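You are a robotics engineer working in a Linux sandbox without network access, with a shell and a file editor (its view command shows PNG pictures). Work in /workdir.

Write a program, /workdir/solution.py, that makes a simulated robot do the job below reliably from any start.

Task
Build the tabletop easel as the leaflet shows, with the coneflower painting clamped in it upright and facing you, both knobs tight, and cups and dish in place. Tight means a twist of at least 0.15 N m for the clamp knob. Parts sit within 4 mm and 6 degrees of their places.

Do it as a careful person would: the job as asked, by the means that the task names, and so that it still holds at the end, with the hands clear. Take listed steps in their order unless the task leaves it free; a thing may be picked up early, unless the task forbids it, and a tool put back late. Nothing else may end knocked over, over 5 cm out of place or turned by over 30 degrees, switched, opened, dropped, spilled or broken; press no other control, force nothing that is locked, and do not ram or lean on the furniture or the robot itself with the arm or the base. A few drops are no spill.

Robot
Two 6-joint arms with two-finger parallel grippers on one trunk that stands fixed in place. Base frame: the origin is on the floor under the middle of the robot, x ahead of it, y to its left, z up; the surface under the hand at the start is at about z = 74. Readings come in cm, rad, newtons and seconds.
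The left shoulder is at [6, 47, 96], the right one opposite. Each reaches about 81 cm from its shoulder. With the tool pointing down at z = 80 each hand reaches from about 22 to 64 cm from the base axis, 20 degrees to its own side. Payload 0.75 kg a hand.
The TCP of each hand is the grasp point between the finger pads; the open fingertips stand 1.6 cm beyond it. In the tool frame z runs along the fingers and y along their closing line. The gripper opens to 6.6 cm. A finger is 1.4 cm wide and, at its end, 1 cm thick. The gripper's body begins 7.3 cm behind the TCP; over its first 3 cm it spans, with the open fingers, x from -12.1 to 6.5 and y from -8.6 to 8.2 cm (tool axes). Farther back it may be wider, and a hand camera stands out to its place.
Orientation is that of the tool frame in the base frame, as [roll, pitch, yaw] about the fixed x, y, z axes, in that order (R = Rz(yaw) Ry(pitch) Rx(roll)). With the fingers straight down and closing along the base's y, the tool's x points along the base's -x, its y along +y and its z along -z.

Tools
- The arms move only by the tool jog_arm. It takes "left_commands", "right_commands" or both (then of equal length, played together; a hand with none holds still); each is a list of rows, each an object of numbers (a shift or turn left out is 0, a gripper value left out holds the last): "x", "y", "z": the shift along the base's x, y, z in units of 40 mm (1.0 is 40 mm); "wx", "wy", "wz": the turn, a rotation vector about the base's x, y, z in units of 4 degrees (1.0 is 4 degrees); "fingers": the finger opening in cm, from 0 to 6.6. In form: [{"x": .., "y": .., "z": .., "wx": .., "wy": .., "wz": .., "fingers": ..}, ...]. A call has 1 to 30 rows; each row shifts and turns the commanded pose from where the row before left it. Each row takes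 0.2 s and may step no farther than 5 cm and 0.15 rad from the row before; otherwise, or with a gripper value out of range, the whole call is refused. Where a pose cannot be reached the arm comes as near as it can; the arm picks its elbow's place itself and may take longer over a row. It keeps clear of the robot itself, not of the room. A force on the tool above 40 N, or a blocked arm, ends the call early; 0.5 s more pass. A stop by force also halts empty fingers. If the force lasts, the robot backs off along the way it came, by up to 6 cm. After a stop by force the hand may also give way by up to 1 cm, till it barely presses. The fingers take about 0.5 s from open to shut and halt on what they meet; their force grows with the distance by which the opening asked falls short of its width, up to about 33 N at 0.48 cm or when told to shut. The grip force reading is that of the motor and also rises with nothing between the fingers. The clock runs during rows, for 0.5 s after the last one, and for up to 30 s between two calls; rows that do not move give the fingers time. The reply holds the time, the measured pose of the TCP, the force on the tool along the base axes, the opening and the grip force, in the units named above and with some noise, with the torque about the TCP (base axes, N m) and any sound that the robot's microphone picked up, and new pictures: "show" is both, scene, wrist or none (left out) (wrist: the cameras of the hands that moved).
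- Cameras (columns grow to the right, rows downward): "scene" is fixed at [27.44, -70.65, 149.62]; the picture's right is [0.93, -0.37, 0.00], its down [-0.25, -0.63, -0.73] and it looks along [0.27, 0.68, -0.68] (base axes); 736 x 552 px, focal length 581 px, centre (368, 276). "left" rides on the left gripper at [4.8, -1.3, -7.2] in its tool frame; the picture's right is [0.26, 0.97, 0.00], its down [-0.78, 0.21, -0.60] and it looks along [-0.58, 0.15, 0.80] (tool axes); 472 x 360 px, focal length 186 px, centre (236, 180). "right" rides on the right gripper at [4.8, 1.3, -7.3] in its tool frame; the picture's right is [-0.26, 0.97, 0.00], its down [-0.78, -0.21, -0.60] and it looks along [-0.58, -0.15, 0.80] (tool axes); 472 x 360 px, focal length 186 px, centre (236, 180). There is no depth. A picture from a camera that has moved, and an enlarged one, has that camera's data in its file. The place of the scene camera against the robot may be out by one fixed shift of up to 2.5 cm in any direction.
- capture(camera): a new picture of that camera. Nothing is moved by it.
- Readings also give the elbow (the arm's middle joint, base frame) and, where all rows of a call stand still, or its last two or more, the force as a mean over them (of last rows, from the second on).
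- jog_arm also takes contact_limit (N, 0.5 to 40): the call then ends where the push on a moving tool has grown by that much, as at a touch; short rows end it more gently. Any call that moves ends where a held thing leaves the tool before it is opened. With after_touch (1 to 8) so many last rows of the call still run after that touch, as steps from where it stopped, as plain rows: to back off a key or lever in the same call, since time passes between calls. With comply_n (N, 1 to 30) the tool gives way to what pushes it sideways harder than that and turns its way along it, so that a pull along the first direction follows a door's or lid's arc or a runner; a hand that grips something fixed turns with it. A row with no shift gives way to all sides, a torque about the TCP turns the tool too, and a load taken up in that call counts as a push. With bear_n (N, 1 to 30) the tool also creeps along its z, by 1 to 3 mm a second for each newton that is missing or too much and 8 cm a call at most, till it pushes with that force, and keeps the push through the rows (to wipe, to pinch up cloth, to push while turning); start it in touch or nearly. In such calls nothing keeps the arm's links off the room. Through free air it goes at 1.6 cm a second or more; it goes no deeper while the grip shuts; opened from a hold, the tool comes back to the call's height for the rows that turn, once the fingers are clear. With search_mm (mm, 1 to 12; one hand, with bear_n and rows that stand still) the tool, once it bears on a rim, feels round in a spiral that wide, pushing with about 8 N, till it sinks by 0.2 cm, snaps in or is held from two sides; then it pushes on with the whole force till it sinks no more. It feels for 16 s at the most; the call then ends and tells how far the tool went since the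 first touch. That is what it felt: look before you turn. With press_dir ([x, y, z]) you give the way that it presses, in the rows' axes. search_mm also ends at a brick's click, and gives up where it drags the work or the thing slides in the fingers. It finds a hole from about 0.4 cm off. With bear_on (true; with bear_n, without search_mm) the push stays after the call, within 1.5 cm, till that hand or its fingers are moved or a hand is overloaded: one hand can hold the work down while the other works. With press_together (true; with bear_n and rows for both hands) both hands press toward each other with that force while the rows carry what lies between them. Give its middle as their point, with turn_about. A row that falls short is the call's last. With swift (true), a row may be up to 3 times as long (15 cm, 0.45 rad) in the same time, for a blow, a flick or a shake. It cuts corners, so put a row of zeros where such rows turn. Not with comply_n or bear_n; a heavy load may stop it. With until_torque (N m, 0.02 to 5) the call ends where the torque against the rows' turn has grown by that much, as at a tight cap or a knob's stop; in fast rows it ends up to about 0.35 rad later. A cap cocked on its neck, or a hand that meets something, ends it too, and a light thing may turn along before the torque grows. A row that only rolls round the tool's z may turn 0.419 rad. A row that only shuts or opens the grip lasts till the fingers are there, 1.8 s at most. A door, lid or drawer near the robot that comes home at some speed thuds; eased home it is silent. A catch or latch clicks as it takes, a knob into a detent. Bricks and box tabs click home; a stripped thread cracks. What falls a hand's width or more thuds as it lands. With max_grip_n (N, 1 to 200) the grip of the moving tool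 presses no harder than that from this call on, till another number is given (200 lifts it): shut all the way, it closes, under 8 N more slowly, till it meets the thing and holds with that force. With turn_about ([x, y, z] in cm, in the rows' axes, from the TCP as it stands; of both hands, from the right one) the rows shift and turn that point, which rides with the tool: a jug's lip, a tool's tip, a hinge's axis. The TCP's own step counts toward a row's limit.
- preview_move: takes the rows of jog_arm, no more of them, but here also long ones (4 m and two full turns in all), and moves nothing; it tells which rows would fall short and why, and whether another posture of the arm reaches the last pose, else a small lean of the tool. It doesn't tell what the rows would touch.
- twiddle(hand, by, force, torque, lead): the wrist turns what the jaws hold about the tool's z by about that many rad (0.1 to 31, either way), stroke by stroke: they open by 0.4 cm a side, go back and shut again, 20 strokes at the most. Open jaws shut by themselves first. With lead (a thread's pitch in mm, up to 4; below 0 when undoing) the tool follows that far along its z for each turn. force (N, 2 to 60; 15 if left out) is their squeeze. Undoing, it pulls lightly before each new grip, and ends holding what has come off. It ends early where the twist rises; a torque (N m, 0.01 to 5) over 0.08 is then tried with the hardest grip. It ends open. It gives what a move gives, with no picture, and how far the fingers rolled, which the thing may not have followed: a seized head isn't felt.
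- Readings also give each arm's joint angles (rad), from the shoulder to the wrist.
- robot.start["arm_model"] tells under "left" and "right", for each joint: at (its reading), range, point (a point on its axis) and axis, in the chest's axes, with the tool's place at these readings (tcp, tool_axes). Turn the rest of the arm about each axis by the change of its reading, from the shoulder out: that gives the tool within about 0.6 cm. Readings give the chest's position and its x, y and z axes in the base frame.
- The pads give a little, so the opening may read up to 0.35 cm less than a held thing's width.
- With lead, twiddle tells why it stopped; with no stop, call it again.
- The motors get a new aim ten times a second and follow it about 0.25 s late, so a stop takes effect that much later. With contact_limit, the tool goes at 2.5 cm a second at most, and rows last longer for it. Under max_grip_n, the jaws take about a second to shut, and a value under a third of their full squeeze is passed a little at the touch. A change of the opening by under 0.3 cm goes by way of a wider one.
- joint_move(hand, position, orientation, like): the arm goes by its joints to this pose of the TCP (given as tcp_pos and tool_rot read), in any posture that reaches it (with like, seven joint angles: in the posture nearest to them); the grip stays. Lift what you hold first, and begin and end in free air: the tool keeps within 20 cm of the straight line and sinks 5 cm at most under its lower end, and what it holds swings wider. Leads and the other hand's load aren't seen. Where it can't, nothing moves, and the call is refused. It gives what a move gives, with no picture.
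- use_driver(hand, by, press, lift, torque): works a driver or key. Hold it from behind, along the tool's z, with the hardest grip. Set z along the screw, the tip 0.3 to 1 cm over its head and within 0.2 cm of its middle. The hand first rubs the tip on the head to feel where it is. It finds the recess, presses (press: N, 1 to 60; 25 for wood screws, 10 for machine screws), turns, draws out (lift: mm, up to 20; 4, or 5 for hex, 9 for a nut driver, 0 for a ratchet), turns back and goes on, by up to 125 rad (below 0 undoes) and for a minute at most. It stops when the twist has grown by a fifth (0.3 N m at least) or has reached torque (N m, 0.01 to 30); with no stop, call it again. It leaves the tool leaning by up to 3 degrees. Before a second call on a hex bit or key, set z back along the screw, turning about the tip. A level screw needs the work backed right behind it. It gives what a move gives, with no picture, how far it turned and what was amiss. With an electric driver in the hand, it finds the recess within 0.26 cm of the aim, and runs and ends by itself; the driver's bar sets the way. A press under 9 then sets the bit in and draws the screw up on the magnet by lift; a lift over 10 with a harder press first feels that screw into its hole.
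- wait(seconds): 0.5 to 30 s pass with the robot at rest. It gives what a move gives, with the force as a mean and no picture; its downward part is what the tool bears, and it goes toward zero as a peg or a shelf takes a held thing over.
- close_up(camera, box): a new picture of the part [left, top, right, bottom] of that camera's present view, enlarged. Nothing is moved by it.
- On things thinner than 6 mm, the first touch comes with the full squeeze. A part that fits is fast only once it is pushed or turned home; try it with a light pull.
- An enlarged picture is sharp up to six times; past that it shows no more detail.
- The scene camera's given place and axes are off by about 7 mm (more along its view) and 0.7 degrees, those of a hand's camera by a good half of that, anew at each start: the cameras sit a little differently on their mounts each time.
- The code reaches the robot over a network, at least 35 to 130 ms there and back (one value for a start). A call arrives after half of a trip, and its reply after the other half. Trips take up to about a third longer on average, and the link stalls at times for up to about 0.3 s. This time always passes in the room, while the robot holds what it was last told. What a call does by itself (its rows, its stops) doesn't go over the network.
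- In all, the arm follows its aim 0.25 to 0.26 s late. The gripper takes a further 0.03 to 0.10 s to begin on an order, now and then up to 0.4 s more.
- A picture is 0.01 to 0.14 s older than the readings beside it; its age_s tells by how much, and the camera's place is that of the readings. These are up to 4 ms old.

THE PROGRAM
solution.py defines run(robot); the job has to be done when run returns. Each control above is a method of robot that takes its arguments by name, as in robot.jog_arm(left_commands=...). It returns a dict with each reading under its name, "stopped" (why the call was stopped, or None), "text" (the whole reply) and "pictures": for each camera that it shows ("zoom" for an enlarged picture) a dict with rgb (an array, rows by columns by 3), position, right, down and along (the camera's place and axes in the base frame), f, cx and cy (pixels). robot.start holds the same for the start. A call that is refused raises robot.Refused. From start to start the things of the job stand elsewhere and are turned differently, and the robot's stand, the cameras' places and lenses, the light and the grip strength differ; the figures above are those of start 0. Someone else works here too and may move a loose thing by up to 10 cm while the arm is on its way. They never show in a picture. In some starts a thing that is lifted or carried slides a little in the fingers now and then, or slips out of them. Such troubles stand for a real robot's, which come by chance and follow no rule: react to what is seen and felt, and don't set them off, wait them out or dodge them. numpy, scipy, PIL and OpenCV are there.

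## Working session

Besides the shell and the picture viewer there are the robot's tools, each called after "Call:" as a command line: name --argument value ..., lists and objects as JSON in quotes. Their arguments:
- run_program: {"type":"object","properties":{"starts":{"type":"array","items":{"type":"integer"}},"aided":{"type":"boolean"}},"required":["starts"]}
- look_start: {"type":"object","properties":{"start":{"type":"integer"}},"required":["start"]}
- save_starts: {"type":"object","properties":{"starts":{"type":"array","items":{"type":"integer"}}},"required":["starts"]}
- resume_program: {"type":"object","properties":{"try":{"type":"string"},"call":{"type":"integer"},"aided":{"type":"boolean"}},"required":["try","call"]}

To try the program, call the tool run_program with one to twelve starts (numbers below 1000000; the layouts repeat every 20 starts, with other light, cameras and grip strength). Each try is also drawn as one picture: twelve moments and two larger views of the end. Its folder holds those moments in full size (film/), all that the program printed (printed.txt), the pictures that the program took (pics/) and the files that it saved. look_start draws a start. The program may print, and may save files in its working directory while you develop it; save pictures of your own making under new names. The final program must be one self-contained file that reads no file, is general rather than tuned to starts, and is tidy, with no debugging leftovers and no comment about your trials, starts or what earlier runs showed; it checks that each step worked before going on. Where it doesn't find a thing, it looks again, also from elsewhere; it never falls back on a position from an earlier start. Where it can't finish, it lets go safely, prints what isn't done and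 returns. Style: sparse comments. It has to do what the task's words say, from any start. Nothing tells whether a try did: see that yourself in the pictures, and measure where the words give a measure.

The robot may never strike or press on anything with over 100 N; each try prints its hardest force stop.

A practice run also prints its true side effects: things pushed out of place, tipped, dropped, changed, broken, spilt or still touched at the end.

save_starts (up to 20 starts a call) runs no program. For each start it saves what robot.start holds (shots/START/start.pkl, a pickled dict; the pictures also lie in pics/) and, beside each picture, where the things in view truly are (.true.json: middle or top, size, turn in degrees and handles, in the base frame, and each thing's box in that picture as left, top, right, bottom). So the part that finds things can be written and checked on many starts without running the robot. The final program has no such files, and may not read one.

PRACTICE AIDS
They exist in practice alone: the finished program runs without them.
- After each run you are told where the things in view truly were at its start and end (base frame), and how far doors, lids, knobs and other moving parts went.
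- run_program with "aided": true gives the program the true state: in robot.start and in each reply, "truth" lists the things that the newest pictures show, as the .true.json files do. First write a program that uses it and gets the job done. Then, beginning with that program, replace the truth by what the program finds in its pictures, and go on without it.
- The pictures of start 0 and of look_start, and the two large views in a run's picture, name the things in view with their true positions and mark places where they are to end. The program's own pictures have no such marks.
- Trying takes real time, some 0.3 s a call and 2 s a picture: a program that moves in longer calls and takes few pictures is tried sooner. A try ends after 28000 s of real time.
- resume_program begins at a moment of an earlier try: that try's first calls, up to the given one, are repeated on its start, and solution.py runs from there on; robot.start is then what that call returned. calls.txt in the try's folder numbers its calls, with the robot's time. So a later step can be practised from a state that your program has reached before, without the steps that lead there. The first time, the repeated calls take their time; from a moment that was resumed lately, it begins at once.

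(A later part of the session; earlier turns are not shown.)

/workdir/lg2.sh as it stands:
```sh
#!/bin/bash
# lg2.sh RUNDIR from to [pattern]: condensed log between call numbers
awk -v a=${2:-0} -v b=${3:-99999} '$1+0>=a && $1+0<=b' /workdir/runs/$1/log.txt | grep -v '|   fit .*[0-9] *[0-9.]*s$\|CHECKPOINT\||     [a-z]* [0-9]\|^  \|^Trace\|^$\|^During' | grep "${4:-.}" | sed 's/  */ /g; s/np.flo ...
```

View /workdir/v/a.png

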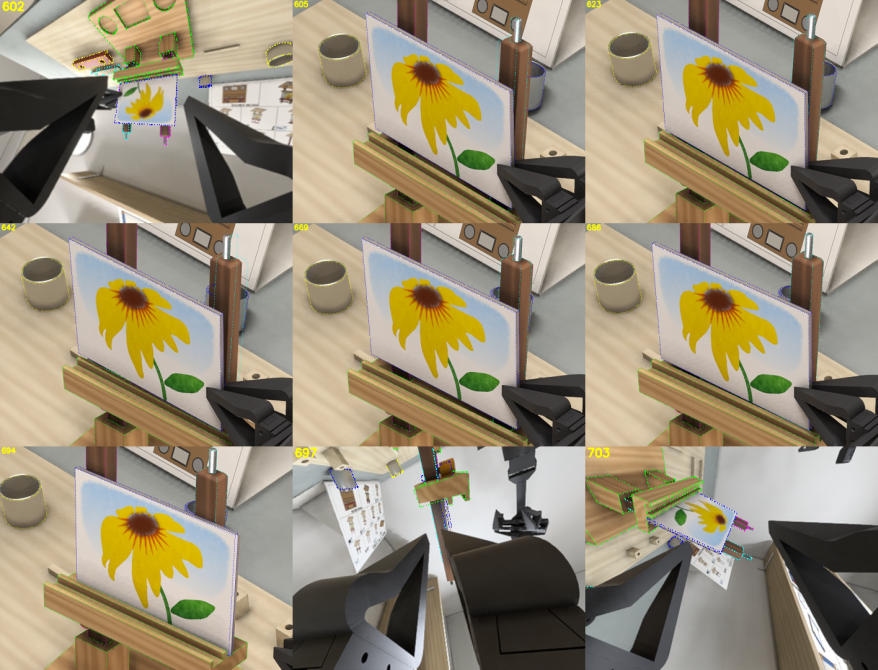

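```bash
cd /workdir; sed -n '1,/^class Place/p' src/g_handling.py; sed -n '/def steering/,/def line_up/p' src/g_handling.py
```

```text
# ---------------------------------------------------------------- ways to hold the parts

STEPS = (-6.5, -4, -2, 0, 2, 4, 6.5)
SPINS = turn(Z, np.arange(0, 360, 15))
# For each grip: the point between the pads, the line that they close along, and the width.
GRIPS = {
    'base': [(apply(FRAME, (0, s * SPAN, SOCKET - 2.4)), Y, 3.57) for s in SIDES],
    'upright': [((0, 0, z), axis, width) for z in range(6, 23, 3) for axis, width in ((Y, 1.98), (X, 1.38))],
    'peg': [((0, 0, 0.85), Y, 1.4), ((0, 0, -1.2), Y, 0.57), ((0, 0, -0.25), Z, 3.5)],
    'ledge': [((-1.05, y, 0.9), X, 5.1) for y in STEPS] + [((-1.75, y, 1.14), Z, 2.28) for y in STEPS],
    'painting': [((0, s * 7.2, z), X, 0.4) for s in SIDES for z in (1.5, 3.5, 5.5, 7.5, 9.5)]
    + [((0, y, z), X, 0.4) for y in np.arange(-6, 7, 1.5) for z in (0.8, 10.2)],
    'clamp': [((-0.2, y, 0.85), X, 3.4) for y in STEPS] + [((0.3, y, 0.8), Z, 1.6) for y in STEPS],
    'rail': [((0, y, 0.72), X, 2.4) for y in STEPS] + [((0, y, 0.6), Z, 1.2) for y in STEPS[1:-1]],
    'knob': [((0, 0, 1.05), Y, 2.68), ((0.3, 0, 0.8), Z, 1.6)],
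    'cup': [((0, 0, 2.5), Y, 4.2), ((0, 2.02, 2.9), Y, 0.15)],
    'dish': [((0, y, 1.3), X, 4.4) for y in (-2, 0, 2)] + [((0, 3.15, 1.5), Y, 0.3), ((2.05, 0, 1.5), X, 0.3)],
}
OFF_CENTRE = {'upright': 0.14, 'ledge': 0.3, 'painting': 0.12, 'clamp': 0.3, 'rail': 0.35}
WIDER, LOOSE, SHALLOW = 1.6, 0.8, 0.3
# Stages of raising an edge of the painting that juts out only a little above the ground: the painting's tilt, the fingers'
# slant, how far the lower fingertip is led past the edge, along the painting and level, and the fingers' opening.
# The finger just catches the edge and pinches it; only once the painting stands steeply can it slip farther under.
SCOOP_GAP, TILT_GAP, NUDGE = 6.2, 3.6, 1.3
RAISING = np.array([(0, 32, -0.6, 0, TILT_GAP), (0, 32, 0.5, 0.7, TILT_GAP), (5, 27, 0.4, 1, TILT_GAP), (28, 28, 0.4, 1.2, 0.4),
                    (45, 44, 0.4, 1.2, 0.4), (64, 64, 0.5, 1.2, 0.4), (64, 66, 2, 1.2, 0.4)])


def symmetries(name):
    return SPINS[::1 if name in ROUND else 12 if name in TWOFOLD else 24]


def steady_ups(name):
    """The directions in a part that can point up while it lies free."""
    ups = np.unique(UPS[name], axis=0)
    return ups[ups[:, 2] < 1] if name == 'peg' else ups


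class Holds:
    """Poses G of the tool in a part's frame, by kind of hold and by the part's symmetries."""

    def __init__(self, name, G, width, cost, spun=True):
        self.name, self.width, self.cost = name, np.asarray(width, float), np.asarray(cost, float)
        self.G = symmetries(name if spun else None) @ G[:, None]

    def only(self, some):
        return Holds(self.name, self.G[some, 0], self.width[some], self.cost[some])

    def askew(self, T, shoulders):
        """Some holds from above on a part that lies at T, turned off square about the vertical and raised a little."""
        poses = (T @ self.G).reshape(-1, 4, 4)
        some = np.flatnonzero((poses[:, 2, 2] < -0.3) & (np.abs(poses[:, 2, 1]) < 0.3))
        stretch = np.min([norm(apply(poses[some], -20 * Z) - shoulder, axis=1) for shoulder in shoulders], 0)
        some = np.union1d(some[np.argsort(stretch)[:200]], RANDOM.permutation(some)[:400])
        degrees, lifts = box((-32, -16, 0, 16, 32), (0, 0.25), (0,)).T[:2, :, None]
        pads, kinds = apply(poses[some], PAD), some // self.G.shape[1]
        G = inv(T) @ shift(z=lifts) @ pose(pads) @ turn(Z, degrees) @ pose(-pads) @ poses[some]
        width, cost = self.width[kinds] + 2 * np.tan(np.abs(degrees) * DEG), self.cost[kinds] + np.abs(degrees) / 8 + 3 * lifts
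        return Holds(self.name, G.reshape(-1, 4, 4), width.ravel(), cost.ravel(), False)

    def rate(self, arm, tracks, extra, bodies):
        """Arm.reach for a track from each pose, by hold and symmetry."""
        cost, q = arm.reach(tracks, np.repeat(np.minimum(self.width + extra, OPEN), self.G.shape[1]), bodies, 0.05)
        return cost.reshape(self.G.shape[:2]), q[:, 0].reshape(*self.G.shape[:2], 6)


@functools.cache
def all_holds(name, degrees=15):
    shape, rows = SHAPES[name], []
    points = shape.P[np.unique(shape.P // min(0.7, shape.radius / 6), axis=0, return_index=True)[1]]
    for point, axis, width in GRIPS[name]:
        turns = (turn(Y, np.arange(0, 360, degrees))[:, None] @ SPINS[::12]).reshape(-1, 4, 4)
        poses = pose(point, facing(np.roll(axis, 1), axis)) @ turns @ pose(-PAD)
        local = apply(inv(poses), points)
        room = [solid.depth(local) - 0.7 for solid in gripper_shape(1).solids + gripper_shape(-1).solids]
        room += [solid.depth(local - (0, s * (width / 2 + 0.15), 0)) for s in SIDES for solid in FINGERS[s].solids]
        cost = OFF_CENTRE.get(name, 0.06) * norm(point - shape.centre) + (name == 'cup' and width < 1)
        rows += [(G @ shift(z=-back), width, cost + 3 * back) for G in poses[np.min(room, (0, 2)) > 0] for back in (0, SHALLOW)]
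    return Holds(name, *map(np.array, zip(*rows)))


def cheapest(cost, most):
    return np.argsort(cost)[:min(np.isfinite(cost).sum(), most)]


def leaning(way, degrees):
    """Downward directions that lean along a level way by these angles."""
    return np.outer(np.sin(degrees * DEG), way) - np.outer(np.cos(degrees * DEG), Z)


def lies_flat(part, T):
    return part.name == 'painting' and abs(T[2, 0]) > 0.8 and not part.held


def scoop(T, G, ground):
    """For holds G on a painting that lies at T: the tracks of the slanted tool that bring its lower finger under the
    edge, the fingers' opening, and how far they then reach under; 0 where there is no way."""
    pad, way = apply(G, PAD), G[:, :3, 2]
    inset = np.min(((8, 5.5) + np.sign(way[:, 1:]) * (pad[:, 1:] - (0, 5.5))) / (np.abs(way[:, 1:]) + 1e-9), 1)
    edge, ahead, across = apply(T, pad - way * inset[:, None]), unit(way @ T[:3, :3].T * (1, 1, 0)), (T @ G)[:, :3, 0]
    floor = np.max([ground.height(edge + a * ahead + b * across) for a in (-1.5, 0, 1, 1.7) for b in (-1.1, 1.1)], 0)
    room = np.minimum(edge[:, 2] - 0.2 - 0.7 * np.abs(across[:, 2]) - floor, 1.5)
    square = (np.abs(way).max(1) > 0.99) & (abs(T[2, 0]) > 0.998) & (norm(np.cross(pad - (0, 0, 5.5), way), axis=1) < 2.1)
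    high, stages = room > 1.3, np.tile(RAISING, (len(G), 1, 1))
    under = np.where(high, (room - 0.89) / 0.45, 1.7 * square * (room > 0.95)) * (inset < 1)
    stages[high] = (0, 27, -0.7, 0, SCOOP_GAP)
    stages[high, 1:, 2] = 0.89 * under[high, None] + 0.6
    tilt, slant, past, surplus, gap = (stages * (DEG, DEG, 1, 1, 1)).transpose(2, 0, 1)[..., None]
    ahead, radius = ahead[:, None], (np.abs(way[:, 1:]) @ (16, 11))[:, None, None] - past
    tips = edge[:, None] + (radius + past + surplus - radius * np.cos(tilt)) * ahead
    tips += Z * (radius * np.sin(tilt) - 0.2 + (tilt == 0) * (np.cos(slant) - room[:, None, None]))
    R = facing(np.cos(slant) * ahead - np.sin(slant) * Z, (T @ G)[:, None, :3, 1])
    return pose(tips, R) @ shift(y=np.sign(R[..., 2, 1]) * gap[..., 0] / 2, z=-1.6), gap[:, 0, 0], under


def overlap(part):
    """How far the fingertips reach onto the painting that they hold."""
    return np.min((8, 5.5) - np.abs(apply(inv(part.local), 1.6 * Z)[1:] - (0, 5.5)))


class Place:
    def steering(self, part, poses, holds):
        """The cost, arm, hold, width and joint angles with which the part is best gripped and led through the poses."""
        T, options = poses @ holds.G.reshape(-1, 1, 4, 4), []
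        tracks = np.concatenate([T[:, :1] @ shift(z=np.array((-6, -3))), T, T[:, -1:] @ shift(z=-5)], 1)
        for arm in self.arms:
            cost, q = holds.rate(arm, tracks, WIDER, self.scenery(part))
            cost += holds.cost[:, None]
            k = np.unravel_index(cost.argmin(), cost.shape)
            options.append((cost[k], arm, holds.G[k], holds.width[k[0]], q[k]))
        return min(options, key=first)

    def deliveries(self, arm, part, holds, place):
        """Costs and joint angles, by hold and symmetry, of putting the part in its place and drawing back."""
        T = place.track() @ holds.G.reshape(-1, 1, 4, 4)
        cost, q = holds.rate(arm, np.concatenate([T, T[:, -1:] @ shift(z=np.array((-2, -5)))], 1), LOOSE, self.scenery(part))
        seen = apply(inv(holds.G @ arm.camera.local), place.mouths)
        unseen = np.any(np.abs(seen[..., :2] + (0, 0.35) * seen[..., 2:]) > (1.1, 0.45) * seen[..., 2:], -1)
        return cost + 1.5 * unseen.sum(-1) / max(len(place.mouths), 1) + holds.cost[:, None], q

    def crowding(self, arm, G, width, holds):
        """The cost of each hold for the other hand while this one has the hold G."""
        bodies = [Body('hand', body.shape, G @ shift(y=s * (width + LOOSE) / 2))
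                  for body, s in zip([arm.hand] + arm.fingers, (0, 1, -1))]
        balls = arm.other.hand_balls(np.minimum(holds.width + WIDER, OPEN))[:, None]
        room = clearance(apply(holds.G, balls[..., :3]), balls[..., 3], bodies)
        return np.where(room > 0.5, 1 / np.maximum(room, 0.5), np.inf)

    def meeting(self, part, giver, given, taken, width):
        """The cost and both arms' joint angles for a handover from the hold given to the hold taken."""
        R = Rotation.random(1500, RANDOM).as_matrix()
        T = pose(RANDOM.uniform((24, -16, 82), (46, 16, 104), (1500, 3)), R) @ pose(-part.shape.centre)
        bodies = self.scenery(part)
        T = T[self.room_of(part, T, bodies) > 2.5]
        backs = shift(z=np.array((0, -3, -6)))
        mine, q = giver.reach((T @ given)[:, None] @ backs, width[0] + LOOSE, bodies, 1.5)
        T, mine, q = T[mine < np.inf], mine[mine < np.inf], q[mine < np.inf]
        theirs, r = giver.other.reach((T @ taken)[:, None] @ backs, width[1] + WIDER, bodies, 1.5)
        cost = mine + theirs + 0.08 * (apply(T, part.shape.centre)[:, 2] - 82)
        for i in cheapest(cost, 8):
            if min(giver.other.room(r[i], width[1] + WIDER, giver.bodies_at(q[i, 0], width[0])).min(),
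                   giver.room(q[i], width[0] + LOOSE, giver.other.bodies_at(r[i, 0], width[1])).min()) > 0.3:
                return cost[i], q[i, 0], r[i, 2]
        return np.inf, None, None

    def handovers(self, part, firsts, starts, ends, twice):
        """Options that go on with a handover: their cost, the first arm, its hold, and what it does next."""
        holds, pairs, options = all_holds(part.name), [], []
        for arm, start in starts.items():
            onward = ends[arm.other]
            for k in cheapest(ends[arm], 6 * twice):
                back = self.crowding(arm, holds.G[k, 0], holds.width[k], holds).min(1)
                onward = np.minimum(onward, ends[arm][k] + back + holds.cost + 8)
            some = cheapest(onward, 120)
            seconds = holds.only(some)
            for k in cheapest(start + firsts.cost, 24 * (len(some) > 0)):
                cost = (start[k] + firsts.cost[k] + onward[some, None]
                        + self.crowding(arm, firsts.G[k, 0], firsts.width[k], seconds))
                pairs += [(cost[i].min(), arm, k, seconds.G[i, cost[i].argmin()], seconds.width[i])
                          for i in cheapest(cost.min(1), 12 if part.held else 2)]
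        for cost, arm, k, G, width in sorted(pairs, key=first)[:24]:
            if cost + (5 if part.name in OFF_CENTRE else 15) < min(options, key=first, default=[np.inf])[0]:
                extra, *angles = self.meeting(part, arm, firsts.G[k, 0], G, (firsts.width[k], width))
                options.append((cost + extra + (2 if part.name in OFF_CENTRE else 12), arm, k, (G, width, *angles)))
        return options

    def spots(self, part, aside):
        """Poses in which the part could lie free of all else: on either side of the easel, and where both hands reach."""
        grid, radius = box(np.arange(-18, 14, 1.5), np.arange(-54, 54.1, 1.5), (0,)), part.shape.radius
        inside = np.min((16.5, 42) - np.abs(grid[:, :2]), 1)
        grid[:, 2] = (TABLE_Z - BOARD_Z) * (inside < 0)
        grid = apply(self.board.T, grid[(np.abs(inside) > min(radius + 0.5, 5)) & (grid[:, 0] - radius > -19)])
        others = [b for b in self.scenery(part) + [self.outline] if b not in (self.board, self.table)]
        room = clearance(grid[:, None] + Z, radius, others, 5)
        cramped = np.where(room > 0.5, 6 / (np.abs(room) + 0.1), np.inf)
        costs = [norm(grid[:, :2] - (40, 22 * side), axis=1) / 8 + np.where(grid[:, 1] * side > 0, cramped, np.inf) for side in SIDES]
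        if part.name not in OFF_CENTRE:
            costs += [norm(grid[:, :2] - (30, 6 * side), axis=1) + cramped for side in SIDES]
        points = [grid[i] for cost in costs for i in cheapest(cost, 1)]
        points += [apply(self.base.T, (-1.8, 0, PLATE))] * (part.name in ('knob', 'peg') and not aside)
        ups = steady_ups(part.name)
        if not part.held:
            ups = ups[[np.argmax((ups @ (part.T @ symmetries(part.name))[:, 2, :3].T).max(1))]]
        for point, up in itertools.product(points, ups):
            for R in (SPINS[::24 if part.name in ROUND and up[2] else 3] @ pose(R=swing(up, Z)))[:, :3, :3]:
                lowest = (part.shape.corners @ R.T)[:, 2].min()
                yield Spot(pose(point - (R @ part.shape.centre) * (1, 1, 0) - lowest * Z, R))

    def spare_spots(self, part):
        """Poses anywhere on the bench in which a held part could be let go just above the ground."""
        arm, count = self.holder(part), 3000
        R = pose(R=swing(RANDOM.choice(steady_ups(part.name), count), Z)) @ RANDOM.choice(symmetries(part.name), count)
        R = (turn(Z, RANDOM.uniform(0, 360, count)) @ R)[:, :3, :3]
        T, wobble = self.ground().rest(PATTERNS[part.name], apply(self.board.T, RANDOM.uniform((-16, -50, 0), (12, 50, 0), (count, 3))), R)
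        T = shift(z=0.25) @ T[wobble < 0.1]
        room = self.room_of(part, T, [b for b in self.scenery(part) + [self.outline] if b not in (self.board, self.table)])
        cost = arm.reach(shift(z=np.array((3, 0))) @ (T @ inv(part.local))[:, None], arm.width + LOOSE, self.scenery(part), 0.05)[0]
        return [Spot(T[i]) for i in cheapest(cost + np.where(room > 0.5, 6 / (np.abs(room) + 0.1), np.inf), 20)]

    def stagings(self, part, firsts, starts, ends, aside, spots):
        """Options that go on by setting the part down where it can be taken better."""
        holds, options = all_holds(part.name), []
        for spot in spots:
            puts = []
            for arm, start in starts.items():
                some = cheapest(start + firsts.cost, 40)
                cost = start[some] + self.deliveries(arm, part, firsts.only(some), spot)[0].min(1)
                puts += [(cost[i], arm, some[i]) for i in cheapest(cost, 1)]
            if puts:
                onward = 30 - 5 * (spot.T[2, :3] @ UPS[part.name][0])
                for arm, end in ends.items():
                    some = cheapest(end, 30)
                    again = self.approaches(arm, part, holds.only(some), spot.T, [self.outline] * aside)[0].min(1)
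< truncated lines 236-488 >
...   """Surveys the table, looks from close by at the parts that are doubtful or no longer found, and hunts for the rest."""
        known = self.parts + list(lost)
        self.survey()
        for part in self.wanted:
            if part.found or part in known:
                with contextlib.suppress(Mishap):
                    self.inspect(part)
        self.hunt()

    def gauge_easel(self):
        """Measures anew where the easel stands, for it slides easily; False if it can't be made out."""
        standing = [p for p in self.parts if p.placed]
        points = np.vstack([p.corners for p in standing])
        views = [self.snap(None, points)] + [self.snap(arm) for arm in self.arms if self.shows(arm, points, standing) > 0.3]
        before, results = self.belief.save(), []
        for cm in (0.15, 0.8, 3):
            self.unsettle(self.base, cm)
            share = fit(self.belief, views, [self.rests] + standing[::-1], self.blockers(), 0)[0]
            results.append((share - 0.02 * cm, self.belief.save()))
            self.belief.restore(before)
            if share > 0.72:
                break
        share, best = max(results, key=first)
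        if share > 0.5:
            self.belief.restore(best)
        log('   EASEL',*['%.2f'%r[0] for r in results],(inv(self.board.T)@self.base.T)[:2,3],'%.1f'%heading(inv(self.board.T)@self.base.T)) #DEV
        return share > 0.5

    def shove(self, part):
        options = (self.nudges if part.name == 'painting' else self.pushes)(part)
        cost, arm, track, gap, q, goal = min(options, key=first, default=[np.inf] * 6)
        if cost == np.inf:
            return self.rake(part)
        log('SHOVE',part.name,'%.1f'%cost,arm.name,'%.1f'%gap,apply(inv(self.board.T),[part.centre,apply(goal,part.shape.centre)]).ravel()) #DEV
        self.park(arm.other)
        self.travel(arm, q, gap)
        T = part.T
        if self.identify(arm, part):
            track = pose((part.centre - apply(T, part.shape.centre)) * (1, 1, 0)) @ track
            if part.name == 'painting':
                arm.slide(shift(z=1.5) @ track[1], fingers=0)
                arm.settle(shift(z=0.5) @ track[1], 0.15, PAD)
                arm.settle(shift(z=0.06) @ track[1], 0.07, PAD)
                log('   hover',(arm.T-track[1])[:3,3],arm.force) #DEV
                arm.send([{'fingers': float(opening)} for opening in np.r_[np.linspace(1, gap, int(2 * gap)), gap, gap - 1]])
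                arm.draw_back(6)
            else:
                arm.slide(shift(z=1) @ track[1])
                arm.settle(track[1], 0.15, PAD)
                arm.slide(track[2], 0.5)
                arm.draw_back(5, pose(0.4 * unit((track[1] - track[2])[:3, 3]) + 0.5 * Z))
            part.local = goal
            self.identify(arm, part)
            log('   shoved to',apply(inv(self.board.T),part.centre),part.T[2,:3]) #DEV

    def rake(self, part):
        """Draws a part that is out of reach nearer with a loose upright, and puts that back."""
        sticks = [p for p in self.parts if p.name == 'upright' and p is not part and not p.placed and self.ease(p) < np.inf]
        if not sticks or part.name == 'painting':
            raise Mishap('the %s can be neither gripped nor pushed' % part.name)
        stick = min(sticks, key=self.ease)
        for _ in range(6):
            cost, sweep, goal = self.sweep(stick, part)
            if cost == np.inf:
                break
            arm = self.fetch(stick, sweep)
            self.bring(arm, stick, sweep)
            self.check_hold(arm)
            log('RAKE',part.name,arm.name,apply(inv(self.board.T),part.centre),sweep.T[1,:3,2],arm.q) #DEV
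            tip = apply(stick.local, Z * STUD * (sweep.T[1, 2, 2] < 0))
            arm.settle(shift(z=0.5) @ sweep.T[1] @ inv(stick.local), 0.25, tip, tries=3)
            self.carry(arm, sweep.T[1:], 0.7)
            part.local, arm.target = goal, None
            self.take_stock()
            log('   raked to',apply(inv(self.board.T),part.centre),part.T[2,:3],self.ease(part)) #DEV
            if not part.found or self.ease(part) < 6:
                break
        if not stick.held:
            raise Mishap('the %s is out of reach' % part.name)
        self.put_back(stick)

    def put_back(self, part):
        spot = Spot(part.source)
        self.set_down(self.fetch(part, spot), part, spot)

    def scoop_up(self, arm, part, G):
        """Brings the lower finger under the lying painting; returns how far."""
        arm.slide(scoop(part.T, G[None], self.ground())[0][0, 0] @ shift(z=-2.6), 2)
        self.look_at([arm], part)
        (track,), (gap,), (under,) = scoop(part.T, G[None], self.ground())
        if not under:
            arm.draw_back()
            raise Mishap('there is no room under the painting')
        if gap == TILT_GAP:
            arm.touch_down(track[0])
            arm.slide(shift(z=-0.25) @ track[1], 0.4, pressing=True)
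            arm.slide(track[2], 0.8, pressing=True)
            arm.grip(0)
            arm.slide(track[3:6], 1.2, pressing=True)
            arm.grip(1.4)
            arm.slide(track[6], 0.6)
        else:
            arm.settle(shift(z=0.3) @ track[0], 0.13, PAD)
            arm.slide(shift(z=-0.1) @ track[:2], 0.5)
        return under

    def close_on(self, arm, part, G, width):
        under = self.scoop_up(arm, part, G) if lies_flat(part, part.T) else None
        if under is None:
            arm.slide(part.T @ G @ shift(z=-2.6), 2)
            self.look_at([arm], part)
            arm.settle(part.T @ G @ shift(z=-2.2), 0.2, PAD, arm.T[:3, 2])
            arm.slide(part.T @ G, 1)
            arm.settle(part.T @ G, 0.13, PAD, tries=3)
            log('   closing, off by',apply(inv(part.T@G)@arm.T,PAD)-PAD,arm.force) #DEV
        arm.grip(0)
        log('   gap %.2f for %.2f'%(arm.gap,width)) #DEV
        if not 0.3 * width - 0.05 < arm.gap < width + (0.35 if under is None else 0.7):
            arm.grip(width + WIDER)
            arm.draw_back()
            raise Mishap('the %s was not gripped' % part.name)
        self.belief.attach(part, arm.hand)
        expected = part.local @ G
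        centred = shift(y=-apply(expected, PAD)[1]) @ pose(PAD, swing(expected[:3, 1], Y)) @ pose(-PAD) @ part.local
        arm.held, arm.width, arm.other.held = part, arm.gap + 0.1, None
        part.local, part.level = centred if under is None else shift(z=1.5 - under) @ inv(G), False
        self.unsettle(part, 0.15 if under is None else 0.5)

    def let_go(self, arm, parent=None, back=5):
        if arm.held:
            self.belief.attach(arm.held, parent)
        arm.held = None
        arm.grip(arm.width + LOOSE)
        arm.draw_back(back)

    def pick(self, arm, part, G, width, q):
        def opening():
            _, (gap,), (under,) = scoop(part.T, G[None], self.ground()) if lies_flat(part, part.T) else (0, [width + WIDER], [1])
            return gap * (under > 0)

        gap = opening()
        self.park(arm.other)
        self.travel(arm, q, gap)
        if self.identify(arm, part) and opening() == gap:
            part.source = part.T
            self.close_on(arm, part, G, width)
            arm.slide(shift(z=max(3, BOARD_Z + 2 - part.corners[:, 2].min())) @ arm.T, 1)
            self.check_hold(arm)

    def deepen(self, arm, part):
        """Stands the painting on its far edge and slides the fingers farther onto it."""
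        way = inv(part.local)[:3, 2]
        R = turn(Z, RANDOM.uniform(0, 360, 400))[:, :3, :3] @ swing(np.sign(way) * (np.abs(way) == np.abs(way).max()), -Z)
        places = apply(arm.T, PAD) + RANDOM.normal(size=(400, 3)) * (5, 5, 0)
        T, wobble = self.ground().rest(PATTERNS[part.name], places, R)
        room = self.room_of(part, T, [body for body in self.scenery(part) if body not in (self.board, self.table)])
        cost, q = arm.reach(shift(z=np.array((3, 0, -1.2))) @ (T @ inv(part.local))[:, None], 1, self.obstacles(arm), 1)
        cost += np.where((wobble < 0.1) & (room > 1.5), 0.3 * np.nan_to_num(norm((q[:, 0] - arm.q) * PACE, axis=1)), np.inf)
        if cost.min() < np.inf:
            self.travel(arm, q[cost.argmin(), 0])
            self.orient(self.snap(arm))
            self.check_hold(arm)
            T, lacking = T[cost.argmin()], 1.3 - overlap(part)
            arm.settle(shift(z=0.5) @ T @ inv(part.local), 0.25)
            self.carry(arm, shift(z=-0.7) @ T)
            arm.grip(0.9)
            self.carry(arm, shift(z=-lacking) @ T)
            arm.target = None
            arm.grip(0)
            part.local = inv(arm.T) @ shift(z=(T - part.T)[2, 3]) @ part.T
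            self.unsettle(part, 0.3)
            arm.slide(shift(z=3) @ arm.T, 1)
            self.check_hold(arm)
            log('   deepened to %.2f'%overlap(part),arm.gap) #DEV

    def seize(self, part, poses, holds):
        """Grips a part where it is, so that it can be led through the poses; returns the arm, or None if there is no way."""
        cost, arm, G, width, q = self.steering(part, poses, holds)
        if cost < np.inf:
            self.park(arm.other)
            self.travel(arm, q, width + WIDER)
            self.close_on(arm, part, G, width)
            return arm

    def check_hold(self, arm):
        if not self.gauge_hold(arm):
            raise Mishap('the %s is not in the hand as it should be' % arm.held.name)

    def gauge_hold(self, arm):
        """Finds how the part sits in the fingers; False if that is belied or it turns out to be another way round."""
        part, local = arm.held, arm.held.local
        views = self.views(self.arms, apply(part.T, part.shape.P[::len(part.shape.P) // 60]))
        self.unsettle(part, 0.1)
        if self.fit(views, [part], 0.62):
            flipped = self.marks(views, part, FLIPS['upright'][0]) > max(self.marks(views, part), -5) + 15
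            log('   marks %.0f %.0f'%(self.marks(views,part),self.marks(views,part,FLIPS['upright'][0]))) if part.name=='upright' else 0 #DEV
            if flipped:
                self.belief.reframe(part, FLIPS['upright'][0])
            return not flipped and self.right_way_round(views, part)
        if len(matches(views, part, self.blockers())) < 20:
            return True
        views += self.views([arm], apply(arm.T, PAD + RANDOM.uniform(-1, 1, (60, 3)) * (part.shape.radius + 1)))
        before, results = self.belief.save(), []
        for axis, degrees in [(Y, a) for a in (0, -20, 20, -45, 45, -75, 75)] + [(axis, a) for axis in (X, Z) for a in (-18, 18)]:
            part.local = turn(axis, degrees, PAD) @ local
            self.unsettle(part, 0.6)
            self.fit(views, [part], 0.3)
            results.append((self.borne_out(views, part), self.belief.save()))
            self.belief.restore(before)
        share, best = max(results, key=first)
        log('   rehold',*['%.2f'%r[0] for r in results]) #DEV
        if share > 0.58:
            self.belief.restore(best)
        return share > 0.58

    def hand_over(self, giver, part, G, width, q, r):
        taker = giver.other
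        log('   to',apply(G,PAD),'z',G[:3,2],'y',G[:3,1]) #DEV
        self.park(taker)
        self.travel(giver, q)
        self.check_hold(giver)
        self.travel(taker, r, width + WIDER)
        self.look_at([taker], part)
        self.close_on(taker, part, G, width)
        self.let_go(giver, back=6)
        self.park(giver)
        self.check_hold(taker)

    def carry(self, arm, poses, step=0.5):
        """Moves the held part through these poses, pressing on what is in its way."""
        arm.slide(poses @ inv(arm.held.local), step, pressing=True)

    def bring(self, arm, part, place):
        """Brings the part to the beginning of its way in."""
        holds = Holds(part.name, inv(part.local)[None], [arm.width], [0])
        cost, q = self.deliveries(arm, part, holds, place)
        self.belief.reframe(part, inv(holds.G[0, cost.argmin()] @ part.local))
        self.unsettle(part, 0.05)
        self.travel(arm, q[0, cost.argmin()])

    def set_down(self, arm, part, spot):
        self.bring(arm, part, spot)
        self.gauge_hold(arm)
        arm.settle(shift(z=0.6) @ spot.T @ inv(part.local), 0.25)
        self.carry(arm, shift(z=-0.3) @ spot.T)
        self.let_go(arm)
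        self.identify(arm, part)

    def sight(self, part, place):
        """Measures how the held part lies against its place."""
        views = []
        for mouth in place.mouths:
            ends = np.array([apply(part.T, mouth), apply(place.pose(place.depth), mouth)])
            views += self.views(self.arms, (ends[:, None] + box(*[(-1.4, 1.4)] * 3)).reshape(-1, 3))
        self.unsettle(part, 0.03)
        for body in place.sight:
            self.unsettle(body, 0.02)
        if not self.match_up(views, part, place):
            raise Mishap('the %s and its place do not look as they should' % part.name)
        log('   sight',len(views),'off',*[apply(inv(place.pose(place.depth))@part.T,m)-m for m in place.mouths],rotvec(inv(place.pose())@part.T)/DEG) #DEV

    def match_up(self, views, part, place):
        """Fits a part and its place to the views, if need be allowing for them having shifted."""
        before = self.belief.save()
        if self.fit(views, place.sight + [part], 0.55):
            match = np.concatenate([matches(views, body, self.blockers()) for body in place.sight])
            if len(match) < 60 or match.mean() > 0.58:
                return True
            log('   place share %.2f'%match.mean(),len(match)) #DEV
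        self.belief.restore(before)
        self.gauge_easel()
        if part.held:
            self.check_hold(self.holder(part))
        for body in {part, *place.sight}:
            self.unsettle(body, 0.25)
        return self.fit(views, place.sight + [part], 0.5)

    def short(self, part, place):
        """How far the part is from home."""
        return np.mean((apply(inv(place.pose()) @ part.T, place.mouths) - place.mouths)[:, 2])

    def engaged(self, part, place, within=0.45):
        """Whether the part is in its place or on the last of its way there."""
        local, middle = inv(place.pose()) @ part.T, place.mouths.mean(0)
        square = 1 if part.name in ROUND else abs(local[0, 0]) if part.name in TWOFOLD + ('upright',) else local[0, 0]
        return (norm((apply(local, middle) - middle)[:2]) < within and min(square, local[2, 2]) > np.cos(within / 2)
                and -0.6 < self.short(part, place) < place.depth + within - 0.4)

    def watch(self, arm, place):
        """Brings the arm's camera to where it sees a part meet its place."""
        points = apply(place.pose(place.depth), (place.mouths[:, None] + box((-1.5, 1.5), (-1.5, 1.5), (0.3,))).reshape(-1, 3))
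        way = unit(points.mean(0) - arm.shoulder.T[:3, 3] + (0, 0, -10))
        with contextlib.suppress(Mishap):
            self.travel(arm, self.vantage(arm, points, 19 + np.ptp(place.mouths[:, 1]) / 2, way, 50), OPEN)

    def line_up(self, arm, part, place, start):
```

```bash
cd /workdir; for d in runs/031_* runs/033_* runs/034_*; do awk '/STEP painting/{f=1} f&&/ hold (left|right)/{h=$0} f&&/entered to/{n++} /REST painting/&&f{print FILENAME, n, h, "|||", $0; f=0;n=0}' $d/log.txt | sed 's/runs.//; s/.log.txt//; s/  */ /g; s/q \[[^]]*\]//; s/[0-9]* [0-9]*| //g' | cut -c1-200; done; W=200 ./lg2.sh 034_start1039 690 900 | grep -v 'flower' | head -60
```

```text
031_start1000 1 hold left [-0.01 7.77 5.51] z [ 0. -1. 0.01] y [ 1. 0. -0.]  ||| REST painting [0.07 0.04 0.08 0. 4.84 0.68]
031_start1002 2 hold left [-0.01 7.62 5.53] z [ 0. -1. -0.] y [ 1. 0. -0.]  ||| REST painting [0.26 0.05 0.06 0.25 2.39 0.83]
031_start1003 1 hold left [-0.01 7.74 5.6 ] z [-0. -1. 0.01] y [ 1. -0. -0.]  ||| REST painting [ 0.06 0.02 0.04 -0.01 5.43 0.77]
031_start1004 1 hold left [-0.02 7.85 5.68] z [ 0.01 -1. -0.01] y [1. 0.01 0. ]  ||| REST painting [ 0.09 0.07 -0.01 -0.18 4.92 0.72]
031_start1005 1 hold left [-0.03 7.73 5.59] z [ 0. -1. 0.] y [ 1. 0. -0.]  ||| REST painting [ 0.02 -0.03 -0.08 -0.04 4.78 0.45]
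031_start1007 1 hold left [0.03 7.73 3.57] z [ 0. -1. -0.01] y [-1. -0. -0.]  ||| REST painting [-0.14 -0.03 0.09 0.89 4.74 -1.9 ]
031_start1008 1 hold right [-0.02 1.57 10.21] z [ 0. 0.5 -0.87] y [-1. -0. -0.]  ||| REST painting [-0.02 -0.08 0.08 0.1 5.57 1.07]
031_start1009 1 hold left [0.02 7.8 3.57] z [ 0. -1. 0.] y [-1. -0. 0.]  ||| REST painting [-0.11 -0.09 0.13 0.09 5.05 1.12]
033_start1010 1 hold left [-0. 7.74 5.73] z [ 0. -1. 0.] y [ 1. 0. -0.]  ||| REST painting [ 0.03 -0.01 0.08 -0.12 4.02 -0.14]
033_start1011 1 hold left [-0.01 7.71 5.57] z [ 0. -1. 0.01] y [ 1. 0. -0.]  ||| REST painting [ 0.01 -0.19 -0.03 -0.03 4.89 0.35]
033_start1012 1 hold left [0.01 7.81 3.67] z [ 0. -1. -0.01] y [-1. -0. 0.]  ||| REST painting [-0.02 -0.23 0.05 0.42 4.66 0.15]
033_start1014 1 hold right [-0.03 1.56 10.14] z [ 0. 0.5 -0.87] y [-1. -0. -0.]  ||| REST painting [ 0.19 -0.01 0.07 0.05 4.76 0.1 ]
033_start1015 2 hold left [-0.01 7.72 5.61] z [ 0. -1. 0.] y [ 1. 0. -0.]  ||| REST painting [0.17 0.02 0.07 0.11 4.77 0.46]
033_start1017 1 hold right [-0.03 -7.18 3.42] z [-0. 1. -0.] y [-1. -0. -0.]  ||| REST painting [ 0.04 -0.17 0.03 0.26 4.79 -0.71]
033_start1018 1 hold right [ 0.04 -7.38 3.41] z [0. 1. 0.] y [ 1. -0. 0.]  ||| REST painting [ 0.03 -0.09 0.07 0.1 5.16 -0.69]
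033_start1019 1 hold right [-0.03 -7.32 5.35] z [ 0. 1. -0.] y [-1. 0. -0.]  ||| REST painting [ 0.06 -0.13 0.04 0.06 4.88 -1.26]
033_start1021 2 hold right [-0.04 1.44 10.23] z [ 0. 0.5 -0.87] y [-1. 0. -0.]  ||| REST painting [ 0.08 -0.08 0.2 -0.57 2.84 -1.09]
034_start1013 1 hold left [-0.01 7.66 5.4 ] z [ 0. -1. 0.] y [ 1. 0. -0.]  ||| REST painting [ 0.02 -0.26 0.1 0.7 4.09 0.51]
034_start1016 1 hold left [0. 7.87 5.54] z [ 0. -1. 0.01] y [ 1. 0. -0.]  ||| REST painting [0.05 0.06 0.02 0.5 4.51 0.97]
034_start1020 1 hold left [-0.01 7.93 5.69] z [-0. -0.96 -0.28] y [ 1. -0. -0.]  ||| REST painting [-0.14 0.04 0.11 0.13 4.75 -0.32]
034_start1022 1 hold left [-0.01 7.65 3.55] z [ 0. -1. -0.01] y [1. 0. 0.]  ||| REST painting [-0.03 -0.02 0.07 -0.11 4.97 1.55]
034_start1023 2 hold left [0. 7.67 3.39] z [ 0. -1. -0.01] y [ 1. 0. -0.01]  ||| REST painting [ 0.03 0.06 0.09 -0.08 5.29 0.64]
034_start1024 1 hold left [0.01 7.72 3.63] z [ 0. -1. -0.] y [-1. -0. 0.]  ||| REST painting [-0.1 -0.1 0.11 0.08 5.29 -1.13]
034_start1025 1 hold left [-0.01 7.92 3.64] z [ 0.01 -1. -0.02] y [-1. -0.01 0. ]  ||| REST painting [-0.09 -0.19 0.04 0.28 4.49 0.48]
034_start1039 3 hold right [-0.01 -7.18 3.49] z [0. 1. 0.] y [-1. 0. -0.]  ||| REST painting [ 0.03 -0.82 0.04 -0.08 4.88 0.51]
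034_start1046 1 hold left [0.03 7.77 3.59] z [ 0. -1. -0.01] y [-1. -0. -0.]  ||| REST painting [0.12 0.03 0.03 0.39 3.39 0.72]
694 987| place share 0.41 2077
697 987| EASEL 0.71 0.70 0.65 [-4.1 -0.73] 7.6
697 987| REST painting [ 0.03 -0.82 0.04 -0.08 4.88 0.51]
697 987| MISHAP the painting is not home
703 999| EASEL 0.80 [-4.09 -0.74] 7.7
705 999| trace painting 0.00 709 0.39 0.03
705 999| trace painting 0.46 754 0.42 0.23
711 1016| EASEL 0.77 [-4.1 -0.74] 7.7
713 1016| trace painting 0.00 795 0.41 -0.04
713 1016| trace painting 0.46 824 0.43 0.25
728 1046| adopted cup 0.71 1.00 DOUBT
732 1058| adopted painting 0.85 0.19 DOUBT
734 1063| adopted painting 0.79 0.10 DOUBT
742 1088| adopted painting 0.77 0.03 DOUBT
744 1092| adopted painting 0.94 0.39 DOUBT
761 1144| adopted painting 0.60 0.34 DOUBT
763 1150| adopted painting 0.68 0.47 DOUBT
770 1174| EASEL 0.76 [-4.24 -0.8 ] 7.7
787 1218| adopted painting 0.61 0.04 DOUBT
789 1226| adopted painting 0.64 0.13 DOUBT
797 1257| adopted painting 0.81 0.23 DOUBT
801 1273| adopted painting 0.59 0.06 DOUBT
808 1305| adopted clamp 0.67 0.54 DOUBT
810 1314| adopted painting 0.72 0.08 DOUBT
815 1335| adopted painting 0.74 0.12 DOUBT
819 1354| adopted clamp 0.63 0.76 DOUBT
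823 1370| adopted painting 0.90 0.55 
827 1389| STEP painting 0
827 1389| PLAN painting [('10.8', 'l', 'tuple'), ('inf', 'l', 'NoneType'), ('inf', 'r', 'NoneType')]
827 1389| hold left [ 0. -7.2 1.5] z [0. 0.87 0.5 ] y [1. 0. 0.] q [-0.2 0.42 2.23 -2.03 0.8 -2. ]
832 1399| MISHAP the painting has gone
841 1414| adopted painting 0.59 0.15 DOUBT
851 1450| adopted painting 0.59 0.04 DOUBT
853 1457| adopted painting 0.77 0.24 DOUBT
856 1466| adopted painting 0.65 0.22 DOUBT
865 1506| adopted painting 0.61 0.08 DOUBT
869 1523| adopted clamp 0.80 0.64 
881 1567| adopted painting 0.72 0.27 DOUBT
894 1613| EASEL 0.72 0.70 [-4.21 -0.8 ] 7.8
897 1613| CHECK upright 0.78 [ 0.02 0.01 0.02 -0.08 0.17 0.35]
900 1613| CHECK upright 0.84 [-0.03 -0.03 0.04 -0.18 0.14 0.7 ]
```

```bash
cd /workdir; sed -n '/def stagings/,/def take_stock/p' src/g_handling.py | sed -n '14,400p' | awk '/def plan/,/def pushes/' | head -75; echo ......; sed -n '/^class Hands/,/def take_stock/p' src/g_handling.py
```

```text
    def plan(self, part, place, aside=False, staged=0):
        """The cheapest way to go on: the first arm, its hold and joint angles, and a handover, a spot or None."""
        holds, (firsts, picks) = all_holds(part.name), self.beginnings(part)
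        starts = {arm: cost.min(1) for arm, (cost, _) in picks.items()}
        ends = {arm: self.deliveries(arm, part, firsts, place)[0].min(1) for arm in starts}
        options = [(np.inf if aside else np.min(starts[arm] + ends[arm]), arm, np.argmin(starts[arm] + ends[arm]), None)
                   for arm in starts]
        if min(options, key=first)[0] > 9:
            if firsts is not holds:
                ends = {arm: self.deliveries(arm, part, holds, place)[0].min(1) for arm in self.arms}
            if part.name in OFF_CENTRE and not aside:
                options += self.handovers(part, firsts, starts, ends, False)
            if min(options, key=first)[0] > 16 and part.name != 'painting':
                stagings = self.stagings(part, firsts, starts, ends, aside, self.spots(part, aside))
                options += [(cost + 12 * staged, *rest) for cost, *rest in stagings]
            if min(options, key=first)[0] > 25 and not aside:
                options += self.handovers(part, firsts, starts, ends, True)
            if min(options, key=first)[0] == np.inf and part.held and part.name != 'painting':
                options += self.stagings(part, firsts, starts, ends, aside, self.spare_spots(part))
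        log('PLAN',part.name,[('%.1f'%o[0],o[1].name[0],type(o[3]).__name__) for o in sorted(options,key=first)[:3]]) #DEV
        cost, arm, k, then = min(options, key=first)
        if cost == np.inf:
            raise Mishap('no way was found to bring the %s to its place' % part.name)
        j = picks[arm][0][k].argmin()
        return arm, firsts.G[k, j], firsts.width[k], picks[arm][1][k, j], then


# ---------------------------------------------------------------- picking, handing over and putting in

class Hands(Planner):
    def fetch(self, part, place, aside=False):
        """Gets the part into a hand that can put it in its place and returns that arm; or just sets it aside."""
        staged = 0
        for _ in range(10):
            if part.held and part.name == 'painting' and overlap(part) < 0.6:
                self.deepen(self.holder(part), part)
            arm, G, width, q, then = self.plan(part, place, aside, staged)
            log('   hold',arm.name,apply(G,PAD),'z',G[:3,2],'y',G[:3,1],'q',q) #DEV
            if not part.held:
                self.pick(arm, part, G, width, q)
            elif then is None:
                return arm
            elif isinstance(then, Spot):
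                self.set_down(arm, part, then)
                staged += 1
                if aside:
                    return None
            else:
                self.hand_over(arm, part, *then)
        raise Mishap('the %s could not be taken hold of' % part.name)

    def views(self, arms, points):
        """Enlarged views of the points from the scene's camera and these arms', if they show any of them."""
        return [self.snap(arm, points) for arm in arms + [None] if self.shows(arm, points, self.parts) > 0.1]

    def look_at(self, arms, part):
        """Sharpens the pose of a part that a hand is near."""
        views = self.views(arms, part.corners)
        self.unsettle(part, 0.1)
        if not self.fit(views, [part], 0.55):
            raise Mishap('the %s is not where it was' % part.name)

    def square(self, part, T):
        """Of the part's poses that look alike, takes the one that is turned like T."""
        local = inv(T) @ part.T
        if part.name in ROUND + TWOFOLD + ('upright',):
            self.belief.reframe(part, turn(Z, -heading(local) if part.name in ROUND else 180 * (local[0, 0] < 0)))

    def identify(self, arm, part):
        """Makes sure from close by how the part lies, or finds where it has gone. True if it is as was thought."""
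        wide, T = self.snap(arm), part.T
        self.orient(wide, [part])
        views = self.views([arm], part.corners + RANDOM.normal(size=part.corners.shape) * 0.4)
        part.found = False
        if not (self.adopt(part, [(T, 1)], views) and self.borne_out(views, part) > 0.7):
......
class Hands(Planner):
    def fetch(self, part, place, aside=False):
        """Gets the part into a hand that can put it in its place and returns that arm; or just sets it aside."""
        staged = 0
        for _ in range(10):
            if part.held and part.name == 'painting' and overlap(part) < 0.6:
                self.deepen(self.holder(part), part)
            arm, G, width, q, then = self.plan(part, place, aside, staged)
            log('   hold',arm.name,apply(G,PAD),'z',G[:3,2],'y',G[:3,1],'q',q) #DEV
            if not part.held:
                self.pick(arm, part, G, width, q)
            elif then is None:
                return arm
            elif isinstance(then, Spot):
                self.set_down(arm, part, then)
                staged += 1
                if aside:
                    return None
            else:
                self.hand_over(arm, part, *then)
        raise Mishap('the %s could not be taken hold of' % part.name)

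    def views(self, arms, points):
        """Enlarged views of the points from the scene's camera and these arms', if they show any of them."""
        return [self.snap(arm, points) for arm in arms + [None] if self.shows(arm, points, self.parts) > 0.1]

    def look_at(self, arms, part):
        """Sharpens the pose of a part that a hand is near."""
        views = self.views(arms, part.corners)
        self.unsettle(part, 0.1)
        if not self.fit(views, [part], 0.55):
            raise Mishap('the %s is not where it was' % part.name)

    def square(self, part, T):
        """Of the part's poses that look alike, takes the one that is turned like T."""
        local = inv(T) @ part.T
        if part.name in ROUND + TWOFOLD + ('upright',):
            self.belief.reframe(part, turn(Z, -heading(local) if part.name in ROUND else 180 * (local[0, 0] < 0)))

    def identify(self, arm, part):
        """Makes sure from close by how the part lies, or finds where it has gone. True if it is as was thought."""
        wide, T = self.snap(arm), part.T
        self.orient(wide, [part])
        views = self.views([arm], part.corners + RANDOM.normal(size=part.corners.shape) * 0.4)
        part.found = False
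        if not (self.adopt(part, [(T, 1)], views) and self.borne_out(views, part) > 0.7):
            part.found = False
            self.seek([part], views + [wide], T)
        if not part.found:
            raise Mishap('the %s has gone' % part.name)
        self.square(part, T)
        confirmed = norm(part.centre - apply(T, part.shape.centre)) < 0.6 and apart(T, part.T)[1] < 10
        part.plain = part.plain or confirmed
        return confirmed

    def inspect(self, part):
        """Has the nearer hand's camera look at a part."""
        arm = min(self.arms, key=lambda arm: (arm.held is not None, -arm.side * part.centre[1]))
        self.park(arm.other)
        way = unit(part.centre - arm.shoulder.T[:3, 3]) - 0.6 * Z
        self.travel(arm, self.vantage(arm, part.corners, 17 + part.shape.radius, way, 45), OPEN)
        self.identify(arm, part)

    def take_stock(self, lost=()):
```

```bash
cd /workdir; grep -n "FOLDS\|home" src/e_arm.py; sed -n '/def reach/,/def /p;/def draw_back/,/def /p' src/e_arm.py; sed -n '/^class Outline/,/^def fit/p' src/c_vision.py; cat exp11.py; cat build.sh; head -30 runs/034_start1027/log.txt | cut -c1-200
```

```text
12:FOLDS = ((-1.0, 2.15, 0, 1.3, 0), (-1.1, 2.5, 0, 0.5, 0), (-0.45, 0.9, 0, 0.6, 0))
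111:        self.held, self.home, self.target, self.aim = None, np.array((0, *FOLDS[0])), None, self.q + sag(self.q)
    def reach(self, tracks, gap, bodies, least=0.0):
        """For tracks of hand poses (N, W, 4, 4): the cost of each, infinite where it won't do, and its joint angles."""
        q = self.ik(tracks)
        spare = np.minimum(leeway(q), np.abs(q[..., 4]) - 0.12).min(1)
        jump = np.abs(np.diff(q, axis=1, prepend=q[:, :1])).max((1, 3))
        cost = np.where((spare > 0.03) & (jump < 1.0), 0.12 / np.maximum(spare, 0.03) + jump + 1.5 * (q[:, 0, :, 4] < 0)
                        + 0.1 * np.abs(q[:, 0, :, 3]) ** 2 + 0.03 * np.abs(q[:, 0, :, 5]) ** 2, np.inf)
        q, cost = q[np.arange(len(q)), :, cost.argmin(1)], cost.min(1)
        gap, room = np.broadcast_to(gap, cost.shape), np.full(len(cost), 3.0)
        for w in range(q.shape[1]):
            ok = np.isfinite(cost) & (room > least)
            room[ok] = np.minimum(room[ok], self.room(q[ok, w], gap[ok], bodies))
        return np.where(room > least, cost + 0.25 / (np.maximum(room - least, 0) + 0.15), np.inf), q

    def route(self, goal, bodies):
    def draw_back(self, cm=5.0, first_step=EYE):
        """Draws the hand back along its fingers, after a first step in the world's axes."""
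        self.target = None
        self.follow(self.line(first_step @ self.T @ shift(z=np.array((0, -cm))), False), 1.5)

    def twist(self, T):
class Outline:
    """The edge points of a body that a view shows."""

    def __init__(self, view, body, blockers, gap=5, most=260):
        self.view, self.body = view, body
        shape, T = body.shape, inv(view.camera.T) @ body.T
        sight = shape.P - inv(T)[:3, 3]
        local = apply(T, shape.P)
        rim = np.sum(sight * shape.n1, 1) * np.sum(sight * shape.n2, 1) < 0
        self.index = np.flatnonzero((local[:, 2] > 1) & view.within(view.pixels(local)) & (rim | ~shape.soft))
        if len(self.index):
            self.update()
            gap = max(gap, 0.012 * view.f * shape.radius / np.median(self.depth))
            cells = np.c_[self.uv // gap, np.arctan2(*self.normal.T) % np.pi // 0.8, self.depth // 1.5].astype(int)
            index = self.index[np.unique(cells @ (1, 1000, 10 ** 6, 10 ** 7), return_index=True)[1]]
            others = [b for b in blockers if b is not body]
            index = index[~hidden(view.camera.T[:3, 3], apply(body.T, shape.P[index]), view.screens + [body] + others)]
            self.index = RANDOM.permutation(index)[:most]
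        self.update()
        blur = shape.blur * view.f / self.depth
        self.stride = int(np.clip(np.median(blur), 1, 4)) if len(blur) and shape.rough else 1
        self.blur = blur / self.stride

    def update(self):
        """Pixels, normals, and how the pixels move with a twist about the body's centre."""
        shape, view = self.body.shape, self.view
        T, P = inv(view.camera.T) @ self.body.T, shape.P[self.index]
        local = apply(T, P)
        self.uv, self.depth = view.pixels(local), local[:, 2]
        by_point = (T[:2, :3] - (local[:, :2] / local[:, 2:])[:, :, None] * T[2, :3]) * (view.f / self.depth)[:, None, None]
        self.normal = unit(np.einsum('nij,nj->ni', by_point, shape.along[self.index])[:, ::-1] * (1, -1))
        self.rates = np.concatenate([by_point, np.cross((P - shape.centre)[:, None], by_point)], 2)

    def links(self, belief):
        return belief.rates(self.body, self.view.camera, self.body.T @ pose(self.body.shape.centre))


def fit(belief, views, bodies, blockers, least=0.45):

_run=run
def run(robot): guarded(lambda:_run(_Robot(robot)))
#!/bin/bash
# build.sh            -> final solution ; build.sh main.py [extra line] -> dev build
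cd /workdir
if [ -z "$1" ]; then cat src/[a-x]_*.py | grep -v "#DEV" > solution.py; else
{ echo 'import os as _o; _o.environ["OMP_NUM_THREADS"]=_o.environ["OPENBLAS_NUM_THREADS"]="1"'; cat src/[a-x]_*.py devtail.py; echo "$2"; cat $1; } > solution.py; fi
python -m py_compile solution.py
4 8|   fit [3, 4] board+rests 0.00 n0 moved 0.00 0.0  0.01s
4 8|   fit [3, 4] board+rests 0.00 n0 moved 0.00 0.0  0.01s
4 8|   fit [3, 4] board+rests 0.00 n0 moved 0.00 0.0  0.02s
4 8|   fit [3, 4] board+rests 0.00 n0 moved 0.00 0.0  0.01s
4 8| BOARD 0.00 [ 33. -20.] -0.05 [ 33.  -16.5] -0.05 [ 33. -13.] -0.05 [33.  -9.5]
4 8| MISHAP the board was not found
10 10|   fit [7] board+rests 0.00 n0 moved 0.00 0.0 REJECT 0.00s
10 10|   fit [8] board+rests 0.00 n0 moved 0.00 0.0 REJECT 0.00s
10 10|   fit [9] board+rests 0.00 n0 moved 0.00 0.0 REJECT 0.00s
10 10|   fit [10] board+rests 0.00 n0 moved 0.00 0.0 REJECT 0.00s
12 43|   fit [12] board+rests 0.55 n230 moved 0.00 0.0  0.14s
12 43|   fit [12] upright 0.57 n58 moved 0.15 7.2  0.07s
12 43|     upright 0.15 180 0.39 -10 [-0.12  0.99 -0.  ] [ 15.6 -17.1  75. ] 3
12 43|   fit [12] upright 0.39 n60 moved 0.17 3.7  0.06s
12 43|     upright 0.13 162 0.30 -25 [ 0.06  1.   -0.  ] [ 15.7 -37.9  75.1] -6
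12 43|   fit [12] upright 0.42 n59 moved 0.24 5.3  0.05s
12 43|     upright 0.12 177 0.28 -30 [-0.09  1.   -0.  ] [ 15.6 -39.8  75.2] -11
12 43|   fit [12] upright 0.56 n60 moved 0.11 7.0  0.04s
12 43|     upright 0.16 177 0.41 -7 [-0.12  0.99 -0.  ] [ 15.6 -17.2  75. ] 2
12 43|   fit [12] upright 0.39 n59 moved 0.26 9.3  0.05s
12 43|     upright 0.15 168 0.29 -26 [0.16 0.99 0.  ] [ 15.6 -38.9  75. ] -7
12 43|   fit [12] upright 0.42 n62 moved 0.03 9.3  0.05s
12 43|     upright 0.12 175 0.30 -26 [-0.16  0.99  0.  ] [ 15.6 -40.4  75. ] -8
12 43|   fit [12] upright 0.39 n57 moved 0.38 8.5  0.07s
12 43|     upright 0.14 166 0.29 -27 [0.15 0.99 0.01] [ 15.6 -38.8  75.1] -8
12 43|   fit [12] upright 0.47 n67 moved 0.30 3.7  0.08s
12 43|     upright 0.12 121 0.37 -10 [0.06 1.   0.  ] [ 16.9 -17.5  76. ] -1
12 43|   fit [12] upright 0.24 n116 moved 0.00 0.0 REJECT 0.08s
12 43|     upright 0.12 217 0.16 -63 [-1.    0.01 -0.  ] [ 13.1 -13.8  74.7] -7
12 43|   fit [12] ledge 0.49 n124 moved 0.21 1.2  0.03s
```

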